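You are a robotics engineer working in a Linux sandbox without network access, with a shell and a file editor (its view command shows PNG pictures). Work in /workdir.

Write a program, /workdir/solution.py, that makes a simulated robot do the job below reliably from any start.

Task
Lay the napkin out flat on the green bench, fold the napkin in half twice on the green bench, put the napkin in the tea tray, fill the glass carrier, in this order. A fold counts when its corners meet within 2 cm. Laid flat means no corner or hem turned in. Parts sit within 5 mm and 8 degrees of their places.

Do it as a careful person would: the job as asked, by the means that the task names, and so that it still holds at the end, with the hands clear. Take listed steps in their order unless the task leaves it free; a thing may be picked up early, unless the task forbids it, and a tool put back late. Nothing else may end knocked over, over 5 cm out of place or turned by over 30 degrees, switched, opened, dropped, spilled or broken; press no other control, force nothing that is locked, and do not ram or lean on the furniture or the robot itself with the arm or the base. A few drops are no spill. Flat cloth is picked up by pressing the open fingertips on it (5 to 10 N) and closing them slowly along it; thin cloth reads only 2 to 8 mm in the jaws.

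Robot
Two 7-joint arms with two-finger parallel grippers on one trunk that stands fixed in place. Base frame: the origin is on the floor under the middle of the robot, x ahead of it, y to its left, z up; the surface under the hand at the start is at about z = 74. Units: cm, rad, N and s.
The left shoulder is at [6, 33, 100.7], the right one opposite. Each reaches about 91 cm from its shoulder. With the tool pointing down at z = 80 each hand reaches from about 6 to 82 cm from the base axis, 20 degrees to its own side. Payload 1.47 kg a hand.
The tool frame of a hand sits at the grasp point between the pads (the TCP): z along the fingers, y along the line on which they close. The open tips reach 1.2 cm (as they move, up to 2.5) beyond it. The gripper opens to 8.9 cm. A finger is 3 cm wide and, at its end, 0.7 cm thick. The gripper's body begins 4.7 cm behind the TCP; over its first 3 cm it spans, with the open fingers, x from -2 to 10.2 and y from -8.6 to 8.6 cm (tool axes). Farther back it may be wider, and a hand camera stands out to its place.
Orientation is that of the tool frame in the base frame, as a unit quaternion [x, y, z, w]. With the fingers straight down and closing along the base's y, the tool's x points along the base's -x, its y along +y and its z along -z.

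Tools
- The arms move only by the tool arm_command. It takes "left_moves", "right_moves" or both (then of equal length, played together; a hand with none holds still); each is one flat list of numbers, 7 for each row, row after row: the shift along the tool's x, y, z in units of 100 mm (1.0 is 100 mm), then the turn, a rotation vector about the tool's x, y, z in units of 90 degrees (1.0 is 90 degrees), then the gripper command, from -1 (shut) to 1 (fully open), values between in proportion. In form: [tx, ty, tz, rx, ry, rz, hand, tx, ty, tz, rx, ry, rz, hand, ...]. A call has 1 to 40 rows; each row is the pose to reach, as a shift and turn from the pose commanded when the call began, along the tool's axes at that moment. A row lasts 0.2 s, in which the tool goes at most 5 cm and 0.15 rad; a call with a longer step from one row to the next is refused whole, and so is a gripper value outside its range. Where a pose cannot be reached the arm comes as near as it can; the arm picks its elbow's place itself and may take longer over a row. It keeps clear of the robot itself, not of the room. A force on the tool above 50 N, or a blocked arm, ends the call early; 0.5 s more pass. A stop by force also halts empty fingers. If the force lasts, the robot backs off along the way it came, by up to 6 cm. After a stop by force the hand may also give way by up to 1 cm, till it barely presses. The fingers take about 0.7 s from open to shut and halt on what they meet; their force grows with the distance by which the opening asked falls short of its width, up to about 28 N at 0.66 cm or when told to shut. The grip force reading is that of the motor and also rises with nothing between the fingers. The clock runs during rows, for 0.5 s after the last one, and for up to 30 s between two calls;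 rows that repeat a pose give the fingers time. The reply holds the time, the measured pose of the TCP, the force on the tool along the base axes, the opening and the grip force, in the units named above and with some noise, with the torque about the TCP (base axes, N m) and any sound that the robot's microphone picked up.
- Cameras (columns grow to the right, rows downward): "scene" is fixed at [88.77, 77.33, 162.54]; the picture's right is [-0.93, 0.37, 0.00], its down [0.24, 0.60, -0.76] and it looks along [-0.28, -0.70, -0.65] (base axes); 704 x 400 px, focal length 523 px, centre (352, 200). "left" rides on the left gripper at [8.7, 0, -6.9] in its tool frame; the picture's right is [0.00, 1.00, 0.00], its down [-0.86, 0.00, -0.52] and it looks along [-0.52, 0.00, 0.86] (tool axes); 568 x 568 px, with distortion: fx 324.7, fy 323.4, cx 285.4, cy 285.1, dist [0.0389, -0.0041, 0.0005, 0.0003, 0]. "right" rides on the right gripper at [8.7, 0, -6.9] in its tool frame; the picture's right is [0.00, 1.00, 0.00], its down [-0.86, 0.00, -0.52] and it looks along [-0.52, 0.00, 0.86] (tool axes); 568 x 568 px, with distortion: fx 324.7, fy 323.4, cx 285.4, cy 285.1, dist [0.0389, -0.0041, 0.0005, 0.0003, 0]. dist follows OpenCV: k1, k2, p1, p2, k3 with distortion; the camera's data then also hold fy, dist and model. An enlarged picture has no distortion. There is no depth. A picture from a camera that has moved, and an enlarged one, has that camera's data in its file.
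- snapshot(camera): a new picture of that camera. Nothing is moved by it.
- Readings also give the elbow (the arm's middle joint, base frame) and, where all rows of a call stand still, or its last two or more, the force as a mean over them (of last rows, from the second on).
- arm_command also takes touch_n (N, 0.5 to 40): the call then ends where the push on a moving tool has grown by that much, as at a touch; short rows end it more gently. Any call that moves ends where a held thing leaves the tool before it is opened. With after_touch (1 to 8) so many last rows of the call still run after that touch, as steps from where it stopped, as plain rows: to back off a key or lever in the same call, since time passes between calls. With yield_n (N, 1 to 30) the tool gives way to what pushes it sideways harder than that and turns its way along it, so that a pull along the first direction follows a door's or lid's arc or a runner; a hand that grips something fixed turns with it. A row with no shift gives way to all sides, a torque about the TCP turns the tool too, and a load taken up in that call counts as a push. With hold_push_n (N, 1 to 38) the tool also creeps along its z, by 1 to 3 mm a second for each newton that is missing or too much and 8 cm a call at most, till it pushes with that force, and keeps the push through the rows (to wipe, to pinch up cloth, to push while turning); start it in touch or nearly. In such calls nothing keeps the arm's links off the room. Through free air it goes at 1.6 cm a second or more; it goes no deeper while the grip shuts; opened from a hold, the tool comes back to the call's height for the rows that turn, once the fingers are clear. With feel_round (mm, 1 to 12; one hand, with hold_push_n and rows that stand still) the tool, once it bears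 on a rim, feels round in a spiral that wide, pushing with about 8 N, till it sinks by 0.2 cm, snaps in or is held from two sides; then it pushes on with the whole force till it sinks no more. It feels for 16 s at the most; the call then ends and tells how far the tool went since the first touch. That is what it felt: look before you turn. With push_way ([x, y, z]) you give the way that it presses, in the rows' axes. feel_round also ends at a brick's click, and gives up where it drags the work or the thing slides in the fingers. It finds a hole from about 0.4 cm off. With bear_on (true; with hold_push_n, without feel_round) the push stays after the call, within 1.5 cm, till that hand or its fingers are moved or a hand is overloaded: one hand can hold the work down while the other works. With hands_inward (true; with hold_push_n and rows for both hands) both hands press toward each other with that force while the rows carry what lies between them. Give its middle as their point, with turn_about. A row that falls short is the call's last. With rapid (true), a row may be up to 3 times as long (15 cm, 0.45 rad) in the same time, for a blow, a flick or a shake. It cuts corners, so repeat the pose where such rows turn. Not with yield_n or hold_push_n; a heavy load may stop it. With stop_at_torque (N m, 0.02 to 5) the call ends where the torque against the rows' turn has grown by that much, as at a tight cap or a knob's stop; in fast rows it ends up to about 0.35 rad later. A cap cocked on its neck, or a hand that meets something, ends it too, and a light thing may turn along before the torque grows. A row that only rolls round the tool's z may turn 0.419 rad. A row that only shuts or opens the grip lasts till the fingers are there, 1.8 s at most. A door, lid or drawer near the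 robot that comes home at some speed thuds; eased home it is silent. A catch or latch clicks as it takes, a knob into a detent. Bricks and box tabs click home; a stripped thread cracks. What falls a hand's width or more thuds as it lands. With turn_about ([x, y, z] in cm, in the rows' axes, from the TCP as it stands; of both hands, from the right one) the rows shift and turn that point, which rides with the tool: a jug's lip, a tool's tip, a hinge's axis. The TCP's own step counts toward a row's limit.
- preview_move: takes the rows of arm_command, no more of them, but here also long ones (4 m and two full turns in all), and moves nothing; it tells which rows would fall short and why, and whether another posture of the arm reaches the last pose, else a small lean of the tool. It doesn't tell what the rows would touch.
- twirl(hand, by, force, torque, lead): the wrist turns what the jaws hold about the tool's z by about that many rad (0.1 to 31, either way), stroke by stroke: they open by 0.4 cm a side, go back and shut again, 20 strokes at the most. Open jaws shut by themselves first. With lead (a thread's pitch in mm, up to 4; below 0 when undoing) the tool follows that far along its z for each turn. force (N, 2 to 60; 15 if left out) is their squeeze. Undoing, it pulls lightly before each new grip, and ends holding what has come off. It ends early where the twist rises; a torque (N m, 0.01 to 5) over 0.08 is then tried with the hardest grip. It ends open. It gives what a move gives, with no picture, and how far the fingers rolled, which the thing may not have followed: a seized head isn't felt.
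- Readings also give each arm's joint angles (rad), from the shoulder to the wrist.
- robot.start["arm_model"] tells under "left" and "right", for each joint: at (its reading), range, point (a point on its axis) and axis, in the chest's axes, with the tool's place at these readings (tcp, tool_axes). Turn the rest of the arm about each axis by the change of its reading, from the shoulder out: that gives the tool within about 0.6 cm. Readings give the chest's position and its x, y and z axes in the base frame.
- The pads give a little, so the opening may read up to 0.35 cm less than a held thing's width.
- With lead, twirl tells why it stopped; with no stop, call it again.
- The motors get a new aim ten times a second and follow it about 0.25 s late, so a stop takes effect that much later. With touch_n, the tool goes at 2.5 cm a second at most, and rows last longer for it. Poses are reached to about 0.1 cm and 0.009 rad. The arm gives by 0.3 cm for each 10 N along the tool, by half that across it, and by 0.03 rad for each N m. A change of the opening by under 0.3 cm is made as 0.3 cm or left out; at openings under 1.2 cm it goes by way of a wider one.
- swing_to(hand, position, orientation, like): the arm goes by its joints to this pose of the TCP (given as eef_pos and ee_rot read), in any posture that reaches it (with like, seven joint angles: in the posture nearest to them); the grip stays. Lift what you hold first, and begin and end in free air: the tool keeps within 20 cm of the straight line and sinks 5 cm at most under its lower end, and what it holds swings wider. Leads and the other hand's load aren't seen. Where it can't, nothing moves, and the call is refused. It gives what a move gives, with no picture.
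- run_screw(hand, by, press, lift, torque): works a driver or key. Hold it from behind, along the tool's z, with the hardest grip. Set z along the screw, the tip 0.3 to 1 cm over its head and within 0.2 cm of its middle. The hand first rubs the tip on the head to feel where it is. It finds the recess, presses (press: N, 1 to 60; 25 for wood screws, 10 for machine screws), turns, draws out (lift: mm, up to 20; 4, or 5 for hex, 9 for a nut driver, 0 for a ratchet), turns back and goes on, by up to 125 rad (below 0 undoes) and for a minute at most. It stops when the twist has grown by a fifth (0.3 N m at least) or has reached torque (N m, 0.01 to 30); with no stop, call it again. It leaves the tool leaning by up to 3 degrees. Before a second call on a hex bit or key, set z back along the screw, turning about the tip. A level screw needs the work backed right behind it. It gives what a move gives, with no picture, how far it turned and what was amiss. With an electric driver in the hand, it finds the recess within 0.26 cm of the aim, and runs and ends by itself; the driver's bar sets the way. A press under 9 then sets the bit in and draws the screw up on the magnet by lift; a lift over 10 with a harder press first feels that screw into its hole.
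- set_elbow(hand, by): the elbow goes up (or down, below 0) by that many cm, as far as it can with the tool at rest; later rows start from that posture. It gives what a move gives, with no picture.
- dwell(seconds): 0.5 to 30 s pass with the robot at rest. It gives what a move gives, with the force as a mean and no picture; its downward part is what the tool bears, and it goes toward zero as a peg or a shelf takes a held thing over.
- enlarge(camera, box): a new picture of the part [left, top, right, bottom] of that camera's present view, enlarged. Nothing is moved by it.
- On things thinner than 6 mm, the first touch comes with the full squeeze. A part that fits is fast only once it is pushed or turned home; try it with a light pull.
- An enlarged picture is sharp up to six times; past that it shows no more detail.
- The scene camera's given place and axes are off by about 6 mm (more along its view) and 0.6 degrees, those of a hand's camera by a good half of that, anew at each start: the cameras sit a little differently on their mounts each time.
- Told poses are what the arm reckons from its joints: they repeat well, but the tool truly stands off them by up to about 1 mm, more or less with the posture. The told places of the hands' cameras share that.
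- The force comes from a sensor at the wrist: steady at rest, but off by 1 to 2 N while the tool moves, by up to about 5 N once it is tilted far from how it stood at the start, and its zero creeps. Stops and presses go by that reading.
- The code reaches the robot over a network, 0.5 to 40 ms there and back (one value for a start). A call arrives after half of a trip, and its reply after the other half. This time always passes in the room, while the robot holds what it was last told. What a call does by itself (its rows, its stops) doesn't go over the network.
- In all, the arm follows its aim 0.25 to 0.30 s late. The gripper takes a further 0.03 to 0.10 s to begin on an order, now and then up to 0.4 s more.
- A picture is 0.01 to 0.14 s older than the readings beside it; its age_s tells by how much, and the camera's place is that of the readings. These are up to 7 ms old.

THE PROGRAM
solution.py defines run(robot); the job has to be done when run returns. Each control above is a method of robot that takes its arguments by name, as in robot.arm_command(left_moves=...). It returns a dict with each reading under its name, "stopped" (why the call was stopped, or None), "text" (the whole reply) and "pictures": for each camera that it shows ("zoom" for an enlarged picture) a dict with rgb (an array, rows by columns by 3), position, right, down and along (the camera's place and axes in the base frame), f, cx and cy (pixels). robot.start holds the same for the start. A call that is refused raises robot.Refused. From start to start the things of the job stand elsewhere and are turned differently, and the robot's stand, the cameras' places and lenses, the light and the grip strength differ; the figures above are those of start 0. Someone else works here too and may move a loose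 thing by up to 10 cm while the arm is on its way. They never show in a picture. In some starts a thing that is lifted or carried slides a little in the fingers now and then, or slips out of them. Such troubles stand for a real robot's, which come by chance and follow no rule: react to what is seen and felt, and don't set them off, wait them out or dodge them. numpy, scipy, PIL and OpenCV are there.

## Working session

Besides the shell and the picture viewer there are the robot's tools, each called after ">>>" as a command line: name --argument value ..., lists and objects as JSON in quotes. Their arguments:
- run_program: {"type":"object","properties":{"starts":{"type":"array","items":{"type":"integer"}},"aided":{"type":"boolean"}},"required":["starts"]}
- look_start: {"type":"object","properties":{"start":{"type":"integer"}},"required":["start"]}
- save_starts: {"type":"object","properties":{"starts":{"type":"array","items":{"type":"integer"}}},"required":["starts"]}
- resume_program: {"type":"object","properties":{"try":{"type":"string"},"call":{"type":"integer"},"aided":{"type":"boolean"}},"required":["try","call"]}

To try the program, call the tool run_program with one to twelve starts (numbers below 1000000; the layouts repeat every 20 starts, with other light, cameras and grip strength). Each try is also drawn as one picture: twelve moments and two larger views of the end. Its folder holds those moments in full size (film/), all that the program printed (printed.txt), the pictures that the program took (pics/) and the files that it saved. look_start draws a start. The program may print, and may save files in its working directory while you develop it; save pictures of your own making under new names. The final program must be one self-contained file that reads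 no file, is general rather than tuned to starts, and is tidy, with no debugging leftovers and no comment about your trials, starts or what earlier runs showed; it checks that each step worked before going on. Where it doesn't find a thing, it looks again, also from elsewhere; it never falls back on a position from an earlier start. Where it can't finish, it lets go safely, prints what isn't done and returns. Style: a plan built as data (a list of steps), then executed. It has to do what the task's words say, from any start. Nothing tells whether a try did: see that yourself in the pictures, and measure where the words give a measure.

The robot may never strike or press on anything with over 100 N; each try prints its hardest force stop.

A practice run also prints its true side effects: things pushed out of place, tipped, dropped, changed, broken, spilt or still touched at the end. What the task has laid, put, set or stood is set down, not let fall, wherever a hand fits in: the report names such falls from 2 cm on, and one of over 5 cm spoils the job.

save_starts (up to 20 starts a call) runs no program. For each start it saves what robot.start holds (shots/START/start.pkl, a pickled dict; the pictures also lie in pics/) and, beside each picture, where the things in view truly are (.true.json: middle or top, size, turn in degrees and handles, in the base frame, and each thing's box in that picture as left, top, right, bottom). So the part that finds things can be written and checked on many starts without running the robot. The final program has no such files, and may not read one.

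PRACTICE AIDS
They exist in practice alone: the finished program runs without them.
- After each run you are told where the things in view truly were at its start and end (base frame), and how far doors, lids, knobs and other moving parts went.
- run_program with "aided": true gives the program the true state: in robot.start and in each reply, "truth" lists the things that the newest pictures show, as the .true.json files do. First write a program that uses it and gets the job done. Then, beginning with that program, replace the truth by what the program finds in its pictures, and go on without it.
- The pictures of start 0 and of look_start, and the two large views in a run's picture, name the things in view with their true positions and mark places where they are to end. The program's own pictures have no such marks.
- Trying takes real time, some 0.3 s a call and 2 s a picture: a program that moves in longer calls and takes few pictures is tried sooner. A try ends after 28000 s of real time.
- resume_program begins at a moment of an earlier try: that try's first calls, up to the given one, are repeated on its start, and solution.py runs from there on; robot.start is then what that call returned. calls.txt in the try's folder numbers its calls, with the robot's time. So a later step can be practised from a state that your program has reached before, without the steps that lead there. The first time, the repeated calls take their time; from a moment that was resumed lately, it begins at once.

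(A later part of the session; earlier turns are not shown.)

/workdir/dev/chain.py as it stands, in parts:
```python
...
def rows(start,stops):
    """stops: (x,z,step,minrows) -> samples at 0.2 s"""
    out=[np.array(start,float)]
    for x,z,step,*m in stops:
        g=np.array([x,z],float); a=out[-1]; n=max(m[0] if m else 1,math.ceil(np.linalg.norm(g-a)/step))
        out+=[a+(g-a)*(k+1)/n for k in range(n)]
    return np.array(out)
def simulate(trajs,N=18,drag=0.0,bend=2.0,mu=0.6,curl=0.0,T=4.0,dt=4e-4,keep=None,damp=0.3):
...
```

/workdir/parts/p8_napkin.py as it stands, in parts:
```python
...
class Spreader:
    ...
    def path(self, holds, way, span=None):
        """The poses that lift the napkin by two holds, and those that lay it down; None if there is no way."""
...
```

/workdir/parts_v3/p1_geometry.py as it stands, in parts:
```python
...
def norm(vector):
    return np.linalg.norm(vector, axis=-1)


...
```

View /workdir/viz/a.jpg

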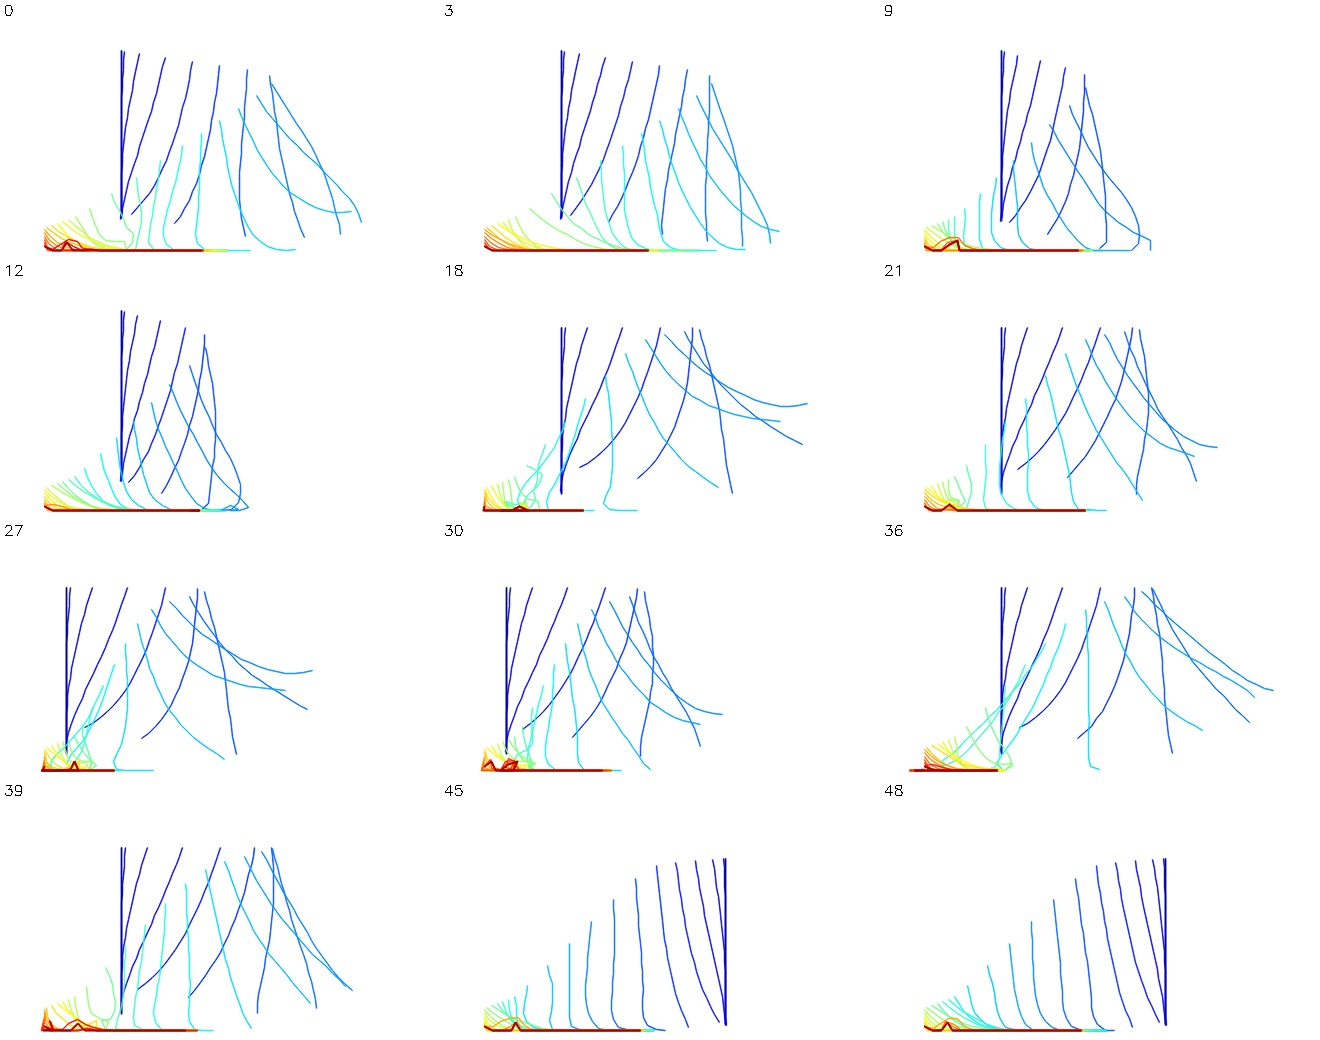

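```bash
cd /workdir && cat > dev/opt.py <<'E'
import sys; sys.path.insert(0,'/workdir/dev')
from chain import *
run=float(sys.argv[1]); N=int(sys.argv[2]); L=N*H; rng=np.random.default_rng(0); n1=int(sys.argv[3]); n2=int(sys.argv[4])
def traj(q,dz):
    # q: start x, turn height, then n2 waypoints (x,z)
    pts=[(q[0],L+3+dz,99),(run,q[1]+dz,99,n1)]; a=np.array([run,q[1]])
    for k in range(n2):
        g=np.array([np.clip(q[2+2*k],3,run),max(q[3+2*k],4.0)]); d=g-a; g=a+d*min(1,14/np.linalg.norm(d)); a=g
        pts.append((g[0],g[1]+dz*g[1]/L,99))
    return rows(pts[0][:2],pts[1:]+[(0,4,2.5),(0,.6,1.2)])
E=list(itertools.product((0,0.03,0.1),(-1.5,1.5),(40,-120)))
q=np.array([14,L+2]+[v for k in range(n2) for v in (run-(run-9)*(k+1)/n2,L+2-(L-4)*((k+1)/n2)**1.3)]); sig=np.array([0.01,1]+[2.0]*(2*n2))
def cost(Q):
    p,t,_=simulate([traj(q,dz) for q in Q for _,dz,_ in E],N=N,drag=[e[0] for _ in Q for e in E],curl=[e[2] for _ in Q for e in E],bend=1.5,T=0.2*(n1+n2)+2.2)
    e=np.diff(p,axis=1); rev=(e[...,0]<0).sum(1)
    c=(L-p[:,-1,0])+2*np.minimum(rev,2)+np.clip(t[:,0]+40,0,200)/40+np.clip(t[:,2]-55,0,90)/30
    return c.reshape(len(Q),-1),p,t
for g in range(12):
    Q=q+sig*rng.normal(size=(30,len(q))); Q[0]=q; c,p,t=cost(Q); s=c.mean(1)+0.3*c.max(1); o=np.argsort(s)[:7]
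    q=Q[o].mean(0); sig=0.6*sig+0.4*Q[o].std(0)*1.2
c,p,t=cost([q]); print(run,N,n1,n2,'cost',c.round(1)); print(traj(q,0).round(1).tolist()); print(t[:,[0,2,3]].round().T); print((L-p[:,-1,0]).round(1))
E
(python3 dev/opt.py 32 18 4 3; python3 dev/opt.py 32 18 2 3; python3 dev/opt.py 38 18 4 3 )> viz/o1.txt 2>&1 & (python3 dev/opt.py 44 18 4 4;python3 dev/opt.py 44 18 3 3; python3 dev/opt.py 38 18 3 3) > viz/o2.txt 2>&1; wait; cat viz/o1.txt viz/o2.txt
```

```text
32.0 18 4 3 cost [[0.3 0.9 0.6 0.6 0.7 1.  0.1 0.7 1.2 1.5 0.7 0.9]]
[[14.0, 33.2], [18.5, 33.2], [23.0, 33.2], [27.5, 33.2], [32.0, 33.2], [23.4, 32.3], [20.0, 18.7], [8.8, 10.4], [7.0, 9.1], [5.3, 7.8], [3.5, 6.5], [1.8, 5.3], [0.0, 4.0], [0.0, 2.9], [0.0, 1.7], [0.0, 0.6]]
[[-40. -31. -58. -33. -24. -16. -40. -20.  -4.   5. -20. -12.]
 [ 59.  69.  55.  61.  58.  62.  54.  56.  61.  60.  56.  56.]
 [ 34.  34.  32.  32.  35.  34.  34.  33.  36.  35.  35.  35.]]
[0.2 0.2 0.6 0.2 0.2 0.2 0.1 0.1 0.1 0.2 0.2 0.2]
32.0 18 2 3 cost [[0.2 0.1 0.2 0.2 0.2 0.2 0.8 0.2 0.5 0.4 0.3 0.2]]
[[14.0, 33.2], [23.0, 33.3], [32.0, 33.5], [20.4, 36.5], [20.4, 22.5], [11.6, 11.5], [9.7, 10.3], [7.8, 9.0], [5.8, 7.8], [3.9, 6.5], [1.9, 5.3], [0.0, 4.0], [0.0, 2.9], [0.0, 1.7], [0.0, 0.6]]
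[[ -93.  -72. -109. -106.  -63.  -66.  -77.  -75.  -27.  -31.  -36.  -37.]
 [   8.    7.   17.   17.   21.   15.   25.   20.   35.   30.   36.   31.]
 [  36.   36.   35.   35.   36.   36.   36.   36.   36.   36.   36.   36.]]
[0.2 0.1 0.2 0.2 0.2 0.2 0.8 0.2 0.2 0.2 0.2 0.2]
38.0 18 4 3 cost [[0.7 0.6 0.2 0.1 0.1 0.2 0.2 0.2 0.4 0.5 0.3 0.3]]
[[14.0, 33.2], [20.0, 33.0], [26.0, 32.9], [32.0, 32.7], [38.0, 32.6], [24.6, 32.0], [21.3, 18.4], [9.7, 10.6], [7.8, 9.3], [5.8, 7.9], [3.9, 6.6], [1.9, 5.3], [0.0, 4.0], [0.0, 2.9], [0.0, 1.7], [0.0, 0.6]]
[[-80. -50. -92. -63. -57. -38. -65. -53. -30. -26. -37. -36.]
 [ 38.  47.  38.  43.  36.  38.  36.  37.  41.  38.  40.  37.]
 [ 37.  38.  34.  36.  39.  39.  37.  38.  40.  41.  40.  40.]]
[0.7 0.6 0.2 0.1 0.1 0.2 0.2 0.2 0.1 0.1 0.2 0.2]
44.0 18 4 4 cost [[0.1 0.2 0.2 0.2 0.2 0.2 0.1 0.1 0.2 0.2 0.1 0.1]]
[[14.0, 33.2], [21.5, 33.1], [29.0, 33.1], [36.5, 33.1], [44.0, 33.1], [33.6, 35.0], [28.2, 22.1], [16.2, 14.8], [9.1, 11.0], [7.3, 9.6], [5.4, 8.2], [3.6, 6.8], [1.8, 5.4], [0.0, 4.0], [0.0, 2.9], [0.0, 1.7], [0.0, 0.6]]
[[-83. -54. -99. -69. -66. -56. -80. -74. -45. -43. -58. -58.]
 [ 49.  53.  53.  52.  42.  41.  46.  43.  44.  40.  46.  43.]
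 [ 42.  43.  40.  40.  45.  45.  43.  43.  46.  47.  45.  45.]]
[0.1 0.2 0.2 0.2 0.2 0.2 0.1 0.1 0.2 0.2 0.1 0.1]
44.0 18 3 3 cost [[0.2 0.2 0.1 0.4 0.1 0.2 0.2 0.2 0.3 0.4 0.2 0.2]]
[[14.0, 33.2], [24.0, 33.1], [34.0, 33.0], [44.0, 33.0], [31.3, 32.2], [25.6, 19.5], [13.4, 12.6], [11.4, 11.4], [9.5, 10.1], [7.6, 8.9], [5.7, 7.7], [3.8, 6.5], [1.9, 5.2], [0.0, 4.0], [0.0, 2.9], [0.0, 1.7], [0.0, 0.6]]
[[-102.  -92. -127.  -32.  -83.  -76.  -94.  -96.  -43.  -46.  -57.  -58.]
 [   0.   -0.    8.    2.   16.   11.   23.   19.   34.   27.   36.   30.]
 [  40.   39.   39.   38.   44.   44.   43.   42.   46.   46.   45.   45.]]
[0.2 0.2 0.1 0.2 0.1 0.2 0.2 0.2 0.3 0.4 0.2 0.2]
38.0 18 3 3 cost [[0.2 0.2 0.2 0.2 0.1 0.2 0.2 0.2 0.2 0.2 0.2 0.2]]
[[14.0, 33.2], [22.0, 33.1], [30.0, 33.1], [38.0, 33.1], [26.2, 33.4], [21.9, 20.1], [10.3, 12.3], [8.6, 10.9], [6.9, 9.5], [5.2, 8.1], [3.4, 6.8], [1.7, 5.4], [0.0, 4.0], [0.0, 2.9], [0.0, 1.7], [0.0, 0.6]]
[[-121.  -72. -128. -115.  -75.  -78.  -87.  -88.  -38.  -37.  -48.  -50.]
 [  12.    6.   19.   14.   23.   17.   28.   23.   37.   31.   39.   33.]
 [  37.   36.   35.   34.   40.   39.   38.   38.   41.   41.   40.   40.]]
[0.2 0.2 0.2 0.2 0.1 0.2 0.2 0.2 0.2 0.2 0.2 0.2]
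```

```bash
cd /workdir && grep -n "holds\|laid\|iron" runs/021_start8/log.txt | cut -c1-200 | tail -9; awk '$1>=36 && $1<=56' runs/021_start8/moves.txt | sed 's/J\[[^]]*\]//g' | cut -c1-200;  awk '$1>=20 && $1<=36' runs/021_start3/moves.txt | sed 's/J\[[^]]*\]//g' | cut -c1-200
```

```text
14:37 holds 25.87 180.0 {left: ([57.8, -13.64], 0.0, 0, [117., 3., -6.], 27), right: ([29.73, -28.4], 0.93, 1, [55., -0., 0.], 145)}
17:48 holds 22.77 180.0 {left: ([54.6, -5.66], 0.52, 1, [140., -0., 0.], 50), right: ([39.59, -34.04], 0.93, 1, [214., 0., 0.], 304)}
23:66 laid [[38.8, -33.3], [39.1, -9.6]] call 37 truth [[64.0, -30.2, 74.1], [41.6, -34.5, 74.9], [50.9, -10.6, 76.2], [51.2, -6.7, 74.1]] 0.52 77.1
24:68 ironed [(76.8, [0.5, -0.2, 0.2])]
26:73 holds 13.33 0.0 {left: ([55.41, -8.46], 0.9, 1, [77., 0., 0.], 347), right: ([64.24, -30.29], 0.96, 2, [202., -0., -0.], 292)}
27:76 ironed [(76.44, [-0.6, 0.4, 2.8])]
29:80 holds 8.49 0.0 {left: ([55.03, -8.58], 0.9, 1, [76., 0., 0.], 346), right: ([63.55, -30.95], 0.94, 2, [200., -0., -0.], 290)}
36:96 laid [[60., -2.7], [64.1, -23.3]] call 58 truth [[65.8, -24.5, 74.1], [34.4, -26.9, 74.3], [32.1, -3.0, 74.3], [53.2, -1.8, 74.3]] 0.68 76.7
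37:98 ironed [(76.59, [-0.3, 0.2, 2.2]), (76.45, [0., 0.7, 2.8])]
36 62.0 real 493 l [ 48.6  -3.3 113.6 165.9   2.7  -2.8] w0.2 F[0.0, -2.3, -0.2]  r [ 48.8 -35.4 113.5 180.    0.1   0.3] w0.27 F[0.4, 2.3, 0.5]  stopped in row 5 (right hand): the force on the tool c
37 65.8 real 535 l [ 39.4  -9.7  77.3 166.9  -6.5   1.7] w0.2 F[0.5, -0.3, 3.0]  r [ 38.8 -33.3  77.2 180.1  -0.5  -0.3] w0.24 F[0.4, -0.6, 0.8]  
38 66.5 real 544 l [ 39.4  -9.8  77.2 166.9  -6.3   1.5] w0.2 F[-0.6, 1.3, 9.9]  
39 68.5 real 562 l [ 39.9  -7.1  76.8 166.8  -6.6   1.6] w5.07 F[0.5, -0.2, 0.2]  
40 70.4 real 574 l [ 39.9  -7.1  81.3 166.8  -6.6   1.6] w5.07 F[0.4, 0.0, -0.2]  
41 71.6 real 583 l [ 39.9  -7.1  94.1 166.8  -6.5   1.4] w5.07 F[0.5, 0.1, 0.0]  
42 72.9 real 593 l [ 48.8 -12.9 109.8  90.1   0.1 -15.4] w8.84 F[0.3, 0.2, -0.1]  
44 74.0 real 602 r [ 38.9 -33.3  76.8 180.1  -0.2  -0.5] w0.24 F[-0.7, -0.5, 5.2]  
45 75.9 real 618 r [ 38.8 -35.8  76.4 180.2  -0.2  -0.3] w5.13 F[-0.6, 0.4, 2.8]  
46 77.1 real 625 r [ 38.8 -35.8  81.3 180.2  -0.1  -0.3] w5.13 F[-0.2, -0.2, 0.6]  
47 78.1 real 627 r [ 38.8 -35.9  93.9 180.3   0.1  -0.3] w5.13 F[-0.6, 0.0, 0.4]  
48 80.2 real 631 l [ 38.1  13.2 101.9  90.3   0.   -0.2] w8.84 F[0.1, -0.1, 0.3]  r [ 43.2 -22.8 110.  179.8  15.7  -0.1] w8.87 F[0.2, 0.2, 0.3]  
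50 83.5 real 637 l [51.4 -9.2 82.  76.2 -0.2 -0.1] w4.49 F[0.1, 0.1, 0.0]  r [ 60.9 -28.2  81.9 200.1   0.1   0.2] w4.45 F[-0.1, 0.0, 0.6]  
53 85.0 real 650 l [51.6 -9.4 76.6 76.4  0.3  0.1] w4.49 F[0.0, 0.4, 3.3]  r [ 61.  -28.5  76.5 200.1   0.1   0.1] w4.45 F[0.6, 0.3, 1.1]  
54 87.1 real 670 l [49.6 -9.2 76.7 76.4  0.6 -0.4] w0.24 F[3.5, -2.8, 6.0]  r [ 60.3 -26.2  76.6 200.4  -0.    0.2] w0.41 F[-1.9, 2.1, 7.4]  
55 88.0 real 680 l [49.4 -9.  78.8 76.4  0.2 -0. ] w0.2 F[2.3, -3.8, 0.0]  r [ 60.  -26.   78.5 200.4  -0.6   0.2] w0.37 F[-2.4, 3.5, 0.1]  
56 90.9 real 708 l [ 46.8  -5.5 112.6  51.3  -0.2  -0.2] w0.24 F[1.8, -5.3, -0.6]  r [ 50.4 -25.3 112.6 180.1   0.3   0.1] w0.41 F[-1.1, 5.3, 0.3]  
20 30.2 real 222 l [ 48.6  -5.8 113.6  -0.6   2.6  -2.7] w0.23 F[0.1, -2.6, -0.3]  r [ 48.9 -35.2 113.7 200.5  -0.    0.1] w0.27 F[-0.1, 2.7, -0.4]  stopped in row 2 (right hand): the force on the too
21 34.2 real 261 l [39.1 -8.9 77.   0.5  0.  -0.1] w0.23 F[-0.4, -1.5, 0.1]  r [ 39.2 -37.5  77.3 200.4  -0.1  -0.4] w0.27 F[-0.4, 2.2, 0.4]  
22 34.9 real 269 r [ 39.4 -37.4  76.9 200.5   0.2  -0.3] w0.27 F[-1.3, 2.1, 6.3]  
23 36.9 real 288 r [ 38.3 -35.   76.7 200.1   0.   -0.1] w5.07 F[-0.4, 0.6, 0.2]  
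24 38.0 real 298 r [ 38.2 -35.1  81.3 200.1   0.   -0.1] w5.07 F[-1.0, 0.0, -0.8]  
25 39.2 real 306 r [ 38.4 -35.1  94.  200.1   0.   -0.2] w5.07 F[-0.6, 0.4, -0.1]  
26 40.5 real 315 r [ 48.8 -26.9 110.  270.4  -0.3  16. ] w8.89 F[-0.2, 0.1, 0.2]  
28 46.6 real 360 r [ 38.5 -34.8  81.8 188.    0.1   0.1] w4.49 F[-0.2, 0.1, -0.2]  
30 48.0 real 372 r [ 38.3 -35.1  76.6 188.5  -0.1  -0.2] w4.52 F[-0.2, -0.4, 3.1]  
31 50.0 real 388 r [ 38.1 -32.9  76.8 188.    0.5  -0.2] w0.43 F[-0.1, -1.6, 7.8]  
32 50.9 real 400 r [ 37.9 -32.8  78.9 188.6  -0.1  -0. ] w0.27 F[-0.4, 0.0, -0.2]  
33 54.5 real 439 l [ 48.5  -8.8 113.8  -0.2   5.4  -5.5] w0.2 F[0.0, 0.2, -0.4]  r [ 48.6 -31.9 113.6 189.1   0.    0. ] w0.27 F[-0.4, 0.5, -0.6]  
34 56.6 real 460 l [ 48.5  -5.8 113.8  -0.2   5.5  -5.7] w0.23 F[-0.4, -1.6, -0.4]  r [ 48.6 -34.9 113.7 189.1   0.    0. ] w0.27 F[-0.7, 2.2, -0.4]  stopped in row 4 (left hand): the force on the too
35 61.3 real 515 l [ 39.2 -11.   77.1   0.2  -0.    0.1] w0.2 F[0.0, -0.2, -0.1]  r [ 38.9 -37.8  77.2 189.1   0.1  -0.3] w0.27 F[-0.5, -0.1, 2.1]  
36 62.0 real 528 r [ 39.  -37.8  76.9 189.1   0.4  -0.3] w0.27 F[-1.6, 0.5, 6.8]  
```

```bash
cd /workdir && grep -h "hung" runs/021_start{0,5,6,10}/log.txt | cut -c1-170; cat > dev/opt2.py <<'E'
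import sys; sys.path.insert(0,'/workdir/dev')
from chain import *
def traj(run,L,dz,v):
    n1=max(2,round((run-14)/8.5)); e=(run-30)
    if v==0: mid=[(run-12,L+4+dz),(run-12.5-0.35*e,L-9+dz*.7),(11+0.2*e,12)]
    if v==1: mid=[(run-11,L+3+dz),(run-12.5-0.35*e,L-8+dz*.7),(12+0.25*e,13)]
    if v==2: mid=[(run-11,L+2+dz),(run-13-0.4*e,L-9+dz*.7),(11+0.2*e,12)]
    return rows((14,L+3+dz),[(run,L+3+dz,99,n1)]+[(*m,99) for m in mid]+[(0,4,2.5),(0,.6,1.2)])
N=17; L=N*H
E=list(itertools.product((0,0.03,0.1),(-1.5,1.5),(40,-120),(1.5,2.2)))
for run in (28,32,36,40,44):
  for v in (0,1,2):
    T=[traj(run,L,e[1],v) for e in E]
    p,t,_=simulate(T,N=N,drag=[e[0] for e in E],curl=[e[2] for e in E],bend=[e[3] for e in E],T=3.6)
    e=np.diff(p,axis=1); rev=(e[...,0]<0).sum(1)
    print(run,v,'maxstep %.1f'%np.linalg.norm(np.diff(T[-1],axis=0),axis=1).max(),'folded',(rev>0).sum(),'slack %.1f %.1f'%((L-p[:,-1,0]).mean(),(L-p[:,-1,0]).max()),'vx %.0f %.0f'%(t[:,0].mean(),t[:,0].max()),'ang %.0f %.0f'%(t[:,2].mean(),t[:,2].max()))
E
python3 dev/opt2.py
```

```text
34 hung call 20 truth [[43.6, -37.0, 83.6], [51.3, -34.3, 109.8], [50.0, -6.3, 109.5], [47.9, -4.8, 81.7]] 0.17 111.8
31 hung call 20 truth [[53.4, -14.8, 85.3], [47.6, -0.1, 110.1], [52.3, -25.2, 101.6], [52.1, -32.5, 96.8]] 0.22 113.1
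64 hung call 41 truth [[50.2, -29.1, 109.4], [50.2, -3.6, 109.2], [45.7, 0.7, 83.1], [49.2, -30.9, 82.3]] 0.15 112.1
89 hung call 56 truth [[50.2, -28.6, 109.4], [50.1, -3.4, 109.3], [47.2, 0.4, 82.5], [50.6, -30.5, 82.9]] 0.15 112.0
41 hung call 25 truth [[48.3, -16.2, 109.6], [51.2, -43.0, 109.2], [51.9, -42.8, 81.0], [50.5, -10.3, 83.3]] 0.11 112.6
68 hung call 40 truth [[47.2, -42.5, 109.7], [52.0, -45.6, 82.7], [50.6, -15.0, 80.0], [47.4, -17.5, 109.5]] 0.16 111.9
75 hung call 39 truth [[56.3, -25.7, 83.3], [49.3, -28.2, 109.4], [44.5, -4.9, 107.7], [47.7, -2.4, 80.7]] 0.14 112.1
111 hung call 63 truth [[48.3, 0.0, 80.0], [52.3, -33.3, 82.2], [48.7, -32.3, 107.4], [44.8, -2.9, 107.5]] 0.14 111.1
28 0 maxstep 13.5 folded 2 slack 0.5 4.4 vx -64 -30 ang 25 39
28 1 maxstep 11.5 folded 3 slack 1.0 4.8 vx -68 -33 ang 32 44
28 2 maxstep 11.5 folded 2 slack 0.8 4.3 vx -64 -29 ang 30 43
32 0 maxstep 13.5 folded 0 slack 0.3 0.8 vx -71 -33 ang 22 38
32 1 maxstep 11.7 folded 0 slack 0.3 1.5 vx -77 -37 ang 29 42
32 2 maxstep 11.8 folded 0 slack 0.3 1.7 vx -73 -33 ang 27 41
36 0 maxstep 13.7 folded 0 slack 0.2 0.8 vx -79 -40 ang 28 40
36 1 maxstep 12.0 folded 1 slack 0.5 3.5 vx -84 -44 ang 34 44
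36 2 maxstep 12.3 folded 0 slack 0.4 2.2 vx -81 -40 ang 31 43
40 0 maxstep 14.0 folded 0 slack 0.2 0.5 vx -83 -46 ang 26 40
40 1 maxstep 12.8 folded 0 slack 0.4 1.5 vx -90 -50 ang 32 44
40 2 maxstep 13.1 folded 0 slack 0.2 0.6 vx -88 -47 ang 29 43
44 0 maxstep 15.4 folded 0 slack 0.2 0.8 vx -71 -49 ang 41 53
44 1 maxstep 14.0 folded 0 slack 0.2 0.5 vx -73 -51 ang 45 58
44 2 maxstep 14.4 folded 0 slack 0.3 0.7 vx -69 -38 ang 43 55
```

```bash
cd /workdir && wc -l parts/*.py dev/*.py && cat parts/p1_geometry.py parts/p2_view.py
```

```text
    83 parts/p1_geometry.py
    90 parts/p2_view.py
   137 parts/p3_cloth.py
   155 parts/p4_things.py
   266 parts/p5_arms.py
   139 parts/p6_bench.py
   126 parts/p7_pinch.py
   227 parts/p8_napkin.py
     8 dev/build.py
    62 dev/chain.py
    38 dev/dbg.py
    12 dev/draw.py
    20 dev/e1.py
     9 dev/e2.py
    13 dev/e3.py
     9 dev/e4.py
     9 dev/e5.py
    17 dev/e6.py
    15 dev/e7.py
     4 dev/load.py
    44 dev/mock.py
    15 dev/mont.py
    21 dev/opt.py
    16 dev/opt2.py
    31 dev/room.py
     9 dev/sheet.py
    13 dev/short.py
     5 dev/stock.py
    14 dev/t1.py
    20 dev/t2.py
    14 dev/t3.py
     5 dev/vx.py
    11 dev/x1.py
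    31 dev/x2.py
    36 dev/x3.py
    26 dev/x4.py
    20 dev/xl.py
   102 dev/xlib.py
    39 dev/xm.py
  1911 total
"""Lay a napkin flat, fold it twice, put it in the tea tray and fill the glass carrier.

Lengths are in cm and angles in degrees, all in the robot's base frame.
"""
import itertools
import math
from dataclasses import dataclass, replace
from functools import cached_property

import cv2
import numpy as np
from scipy import ndimage, optimize
from scipy.spatial import cKDTree
from scipy.spatial.transform import Rotation

# ---------------------------------------------------------------- sizes
BENCH = 74.0                        # height of the bench top
NAPKIN = 33.5                       # side of the napkin
CHECK, STRIPE = 3.35, 0.92          # period of its checks, width of a stripe
TRAY_HALF, TRAY_BASE, TRAY_ROUND = 12.4, 12.0, 1.8      # half widths, corner radius
TRAY_RIM, TRAY_FLOOR = BENCH + 2.2, BENCH + 0.4
GLASS_RADIUS, GLASS_RIM = 2.7, BENCH + 8.0
RING_RADIUS, RING_OFFSET, RING_HEIGHT = 2.76, 5.2, BENCH + 4.55
WIRE, FLOOR_RADIUS, HANDLE_TOP = 0.16, 3.0, BENCH + 13.3

SHOULDER = {"left": np.array([6.0, 33.0, 100.7]), "right": np.array([6.0, -33.0, 100.7])}
HANDS = tuple(SHOULDER)
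CLEAR = BENCH + 20.0                # a hand travels over everything at this height
OPEN = 8.9                          # widest opening of the jaws
CAMERA = np.array([8.7, 0.0, -6.9])  # place of a hand's camera in its tool frame


class Failure(Exception):
    """A step could not be done."""


# ---------------------------------------------------------------- geometry
def unit(angle):
    """Unit vector(s) in the plane of the bench."""
    return np.stack([np.cos(np.radians(angle)), np.sin(np.radians(angle))], -1)


def heading(vector):
    return np.degrees(np.arctan2(vector[..., 1], vector[..., 0]))


def norm(vector):
    return np.linalg.norm(vector, axis=-1)


def wrap(angle, period=360.0):
    return (angle + period / 2) % period - period / 2


def turned(vector, angle):
    return norm(vector) * unit(heading(vector) + angle)


def between(start, goal, share):
    return start + share * (goal - start)


def at_height(xy, z):
    xy = np.asarray(xy, float)
    return np.concatenate([xy, np.broadcast_to(z, xy.shape[:-1])[..., None]], -1)


def crossing(point_a, way_a, point_b, way_b):
    """Where two lines in the plane meet."""
    return point_a + way_a * np.linalg.solve(np.array([way_a, -way_b]).T, point_b - point_a)[0]


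def square(centre, turn, half):
    """Corners of a square: near left, near right, far right, far left at turn 0."""
    return centre + half * math.sqrt(2) * unit(turn + np.array([135.0, 225.0, 315.0, 45.0]))


def square_distance(xy, centre, turn, half):
    """Signed distance of points from a square's outline, below 0 inside."""
    local = np.abs((xy - centre) @ unit(turn + np.array([0.0, 90.0])).T) - half
    return norm(np.maximum(local, 0)) + np.minimum(local.max(-1), 0)


# ---------------------------------------------------------------- pictures
class View:
    """A picture and its camera; mount is the camera's error (shift in cm, turn in degrees)."""

    def __init__(self, picture, mount=np.zeros(6)):
        self.picture = picture
        told = np.array([picture["right"], picture["down"], picture["along"]], float)
        self.place = np.array(picture["position"], float) + mount[:3] @ told
        self.axes = Rotation.from_rotvec(mount[3:], degrees=True).as_matrix() @ told

    def pixels(self, points):
        """Where points of the room show in the picture (column, row)."""
        picture = self.picture
        local = (points - self.place) @ self.axes.T
        depth = np.maximum(local[..., 2], 0.1)
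        x, y = local[..., 0] / depth, local[..., 1] / depth
        if picture.get("dist") is not None:
            k1, k2, p1, p2, k3 = picture["dist"]
            r2 = np.minimum(x * x + y * y, 3.0)
            gain = 1 + r2 * (k1 + r2 * (k2 + r2 * k3))
            x, y = (x * gain + 2 * p1 * x * y + p2 * (r2 + 2 * x * x),
                    y * gain + p1 * (r2 + 2 * y * y) + 2 * p2 * x * y)
        return np.stack([x * picture["f"] + picture["cx"],
                         y * picture.get("fy", picture["f"]) + picture["cy"]], -1)


class Map:
    """A view redrawn as seen from straight above, true to scale at one height."""

    def __init__(self, view, centre, half, z=BENCH, cell=0.1):
        self.view, self.z, self.cell = view, z, cell
        self.origin = np.asarray(centre, float) - half
        steps = np.arange(0, 2 * half, cell)
        self.grid = self.origin + np.stack(np.meshgrid(steps, steps), -1)
        pixels = view.pixels(at_height(self.grid, z)).astype(np.float32)
        rgb = view.picture["rgb"].astype(np.float32)
        self.seen = ((pixels > 1) & (pixels < np.array(rgb.shape[1::-1]) - 2)).all(-1)
        rgb = cv2.remap(cv2.GaussianBlur(rgb, (0, 0), 0.6), pixels[..., 0], pixels[..., 1],
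                        cv2.INTER_LINEAR, borderMode=cv2.BORDER_REPLICATE)
        self.rgb = rgb  # DBG
        logs = np.log(rgb + 4)
        red, blue = logs[..., 0] - logs[..., 1], logs[..., 2] - logs[..., 1]
        green = self.seen & (0.65 * red + 0.35 * blue < -0.04) & (blue < 0.12) & (rgb[..., 1] > 50)
        if green.mean() < 0.01:
            green = np.ones_like(green)
        # Colours are taken relative to the bench, which cancels the light and the colour cast.
        self.red, self.blue = red - np.median(red[green]), blue - np.median(blue[green])
        self.pale = 0.65 * self.red + 0.35 * self.blue      # the same in sun and in shade
        self.light = logs[..., 1] - np.median(logs[..., 1][green])

    def sample(self, image, xy):
        index = np.moveaxis((np.asarray(xy) - self.origin) / self.cell, -1, 0)[::-1]
        return ndimage.map_coordinates(image, index, np.float32, order=1, mode="nearest")

    def lifted(self, xy, z):
        """Where points at height z show in this map, and by what factor they are enlarged."""
        eye = self.view.place
        scale = (eye[2] - self.z) / (eye[2] - z)
        return eye[:2] + (xy - eye[:2]) * scale, scale

    def blur(self, image, size):
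        return cv2.GaussianBlur(image.astype(np.float32), (0, 0), size / self.cell)

    def distance(self, mask):
        """Distance of every cell from the mask."""
        return cv2.distanceTransform((~mask).astype(np.uint8), cv2.DIST_L2, 5) * self.cell

    def outline(self, mask):
        """The outer edge of a mask, anticlockwise, with a point every millimetre."""
        contours, _ = cv2.findContours(mask.astype(np.uint8), cv2.RETR_EXTERNAL,
                                       cv2.CHAIN_APPROX_NONE)
        contour = max(contours, key=cv2.contourArea)
        if cv2.contourArea(contour, oriented=True) < 0:
            contour = contour[::-1]
        points = ndimage.gaussian_filter1d(contour[:, 0] * self.cell, 1.2, axis=0, mode="wrap")
        points = np.vstack([points, points[:1]]) + self.origin
        length = np.r_[0, np.cumsum(norm(np.diff(points, axis=0)))]
        even = np.arange(0, length[-1], 0.1)
        return np.stack([np.interp(even, length, column) for column in points.T], -1)


def largest_patch(mask, weight):
    """The connected part of the mask that holds the most weight, with its holes filled."""
    labels, count = ndimage.label(mask)
    if count == 0:
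        return mask
    sums = ndimage.sum(weight, labels, np.arange(1, count + 1))
    return ndimage.binary_fill_holes(labels == 1 + np.argmax(sums))
```

```bash
cd /workdir && cat parts/p3_cloth.py
```

```text
# ---------------------------------------------------------------- the napkin in a picture
@dataclass(eq=False)
class Tip:
    """A place on the napkin's outline where a hand could pinch it."""
    xy: np.ndarray
    hems: tuple             # headings of the outline from there, the anticlockwise one first
    cramped: tuple = (0, 0)  # for each hem, how far the outline strays from it where a pinch would be
    match: float = 0.0      # how well the checks there fit a corner of the napkin
    striped: int = 0        # how many of that corner's two hems carry a stripe
    missing: float = None   # at a spread napkin's corner, how far the cloth stays short of it

    @property
    def is_corner(self):
        return self.match > 0.78

    @property
    def doubt(self):
        """0 for a clean corner of the napkin, more for one that is rumpled or turned in."""
        return min(4.0, 15 * max(0.0, 0.93 - self.match)) + 2 * max(0.0, (self.missing or 0.0) - 0.5)

    @property
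    def opening(self):
        return (self.hems[1] - self.hems[0]) % 360

    @property
    def outward(self):
        return self.hems[0] + self.opening / 2 + 180

    def pinch_place(self, side):
        return self.xy + ALONG * unit(self.hems[side]) + INSIDE * unit(self.hems[side] + 90 - 180 * side)


class Cloth:
    """The napkin as one map shows it: its mask, outline and tips."""

    def __init__(self, chart, front=0.0):
        self.chart = chart
        warm = (chart.blur(chart.pale, 0.08) > 0.065) & (chart.blur(chart.red - chart.blue, 0.08) > 0.04)
        red = chart.blur(chart.red, 0.15)
        dots = (red > 0.34) & (red - chart.blur(red, 1.0) > 0.08) & (chart.light > -1.2) & chart.seen
        mask = warm & (chart.light > -1.1) & chart.seen & (chart.grid[..., 0] > front)
        mask = ndimage.binary_opening(mask & (chart.distance(dots) < 4.0), iterations=2)
        self.mask = largest_patch(mask, dots)
        self.area = self.mask.sum() * chart.cell ** 2
        self.found = self.area > 25 and dots[self.mask].mean() > 0.02
        if self.found:
            self.centre = chart.grid[self.mask].mean(0)
            self.outline = chart.outline(self.mask)
            fingers = (chart.light < -0.9) & (chart.blur(chart.blue - chart.red, 0.2) < 0.25)
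            hidden = np.pad(~chart.seen[1:-1, 1:-1], 1, constant_values=True)
            hidden |= ndimage.binary_opening(fingers & ~self.mask, iterations=round(0.6 / chart.cell))
            self.whole = chart.distance(hidden)[self.mask].min() > 0.4

    def tips(self):
        """The pointed places of the outline."""
        line = self.outline
        ahead, behind = np.roll(line, -16, 0) - line, np.roll(line, 16, 0) - line
        angle = (heading(behind) - heading(ahead)) % 360
        sharpest = angle == ndimage.minimum_filter1d(angle, 21, mode="wrap")
        return [self.tip(index) for index in np.flatnonzero(sharpest & (angle < 140))]

    def edges(self):
        """Places all along the outline."""
        return [self.plain_tip(index) for index in range(0, len(self.outline), 30)]

    def corners(self):
        """Where the hems of a spread-out napkin meet or would meet, anticlockwise from near left."""
        line, tips, corners = self.outline, self.tips(), []
        box = cv2.boxPoints(cv2.minAreaRect(line.astype(np.float32)))
        for way in sorted(heading(box - box.mean(0)), key=lambda way: (way - 90) % 360):
            index = (line @ unit(way)).argmax()
            arms = [line[(index + side * np.arange(45, 125)) % len(line)] for side in (1, -1)]
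            ways = np.array([arm[40:].mean(0) - arm[:40].mean(0) for arm in arms])
            point = crossing(arms[0].mean(0), ways[0], arms[1].mean(0), ways[1])
            tip = min(tips, key=lambda tip: norm(tip.xy - point) - 2 * tip.match, default=None)
            missing = max(0.0, (point - line[index]) @ unit(way))
            if tip is None or (not tip.is_corner and missing > 1.0) or norm(tip.xy - point) > 3:
                tip = self.plain_tip(norm(line - point).argmin())
            hems = tip.hems if tip.match > 0.9 else tuple(heading(ways))
            corners.append(replace(tip, hems=hems, missing=missing))
        return corners

    def is_flat(self):
        """Whether the napkin lies spread out, with no corner or hem turned in."""
        if self.area < 0.85 * NAPKIN ** 2:
            return False
        tips = self.corners()
        corners = np.array([tip.xy for tip in tips])
        sides = norm(corners - np.roll(corners, 1, 0))
        trace("   four corners", sides, "area", self.area / NAPKIN ** 2, [(t.match, t.missing) for t in tips])  # DBG
        return (sides.min() > NAPKIN - 1.8 and self.area > 0.95 * NAPKIN ** 2
                and all(tip.missing < 0.9 for tip in tips))

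    def plain_tip(self, index):
        """The tip at an outline point, with the ways that the outline takes from there."""
        line = self.outline
        arms = [line[(index + way * np.arange(4, 64)) % len(line)] - line[index] for way in (1, -1)]
        hems = [heading(arm[20:40].mean(0) - arm[:15].mean(0)) for arm in arms]
        return Tip(line[index], tuple(hems), tuple(np.abs(arm @ unit(hem + 90)).mean()
                                                    for arm, hem in zip(arms, hems)))

    def tip(self, index):
        """Fit the checks beside an outline point to each kind of corner that the napkin has."""
        line = self.outline
        arms = [line[(index + way * np.arange(4, 24)) % len(line)] for way in (1, -1)]
        ways = np.array([arm[10:].mean(0) - arm[:10].mean(0) for arm in arms])
        ways /= norm(ways)[:, None]
        tip = self.plain_tip(index)
        if not 45 < (heading(ways[1]) - heading(ways[0])) % 360 < 130:
            return tip
        point = crossing(arms[0].mean(0), ways[0], arms[1].mean(0), ways[1])
        if norm(point - tip.xy) < 0.6:
            tip.xy = point
        steps = np.arange(0.2, 3.9, 0.2)
        u, v = (axis.ravel() for axis in np.meshgrid(steps, steps))
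        u, v = u[u + v < 6.0], v[u + v < 6.0]
        sides = [np.array([scale * unit(heading(way) + turn) for scale in (0.78, 0.9, 1.0, 1.08)
                           for turn in (-8, 0, 8)]) for way in ways]
        points = (tip.xy + u[:, None] * sides[0][:, None, None]
                  + v[:, None] * sides[1][None, :, None]).reshape(-1, len(u), 2)
        tone = np.interp(self.chart.sample(self.chart.red, points), (0.15, 0.31, 0.6), (0, 1, 2))
        tone -= tone.mean(1, keepdims=True)
        for first, second in itertools.product((0, 1), repeat=2):
            pattern = stripe_share(u, first) + stripe_share(v, second)
            pattern -= pattern.mean()
            match = (tone @ pattern / (norm(tone) * norm(pattern) + 1e-9)).max()
            if match > tip.match:
                tip.match, tip.striped = match, first + second
        return tip


def stripe_share(distance, hem_is_striped):
    """1 on a stripe and 0 between stripes, at a distance from a hem."""
    middle = STRIPE / 2 if hem_is_striped else CHECK - STRIPE / 2
    return np.clip((STRIPE / 2 - np.abs(wrap(distance - middle, CHECK))) / 0.3 + 0.5, 0, 1)
```

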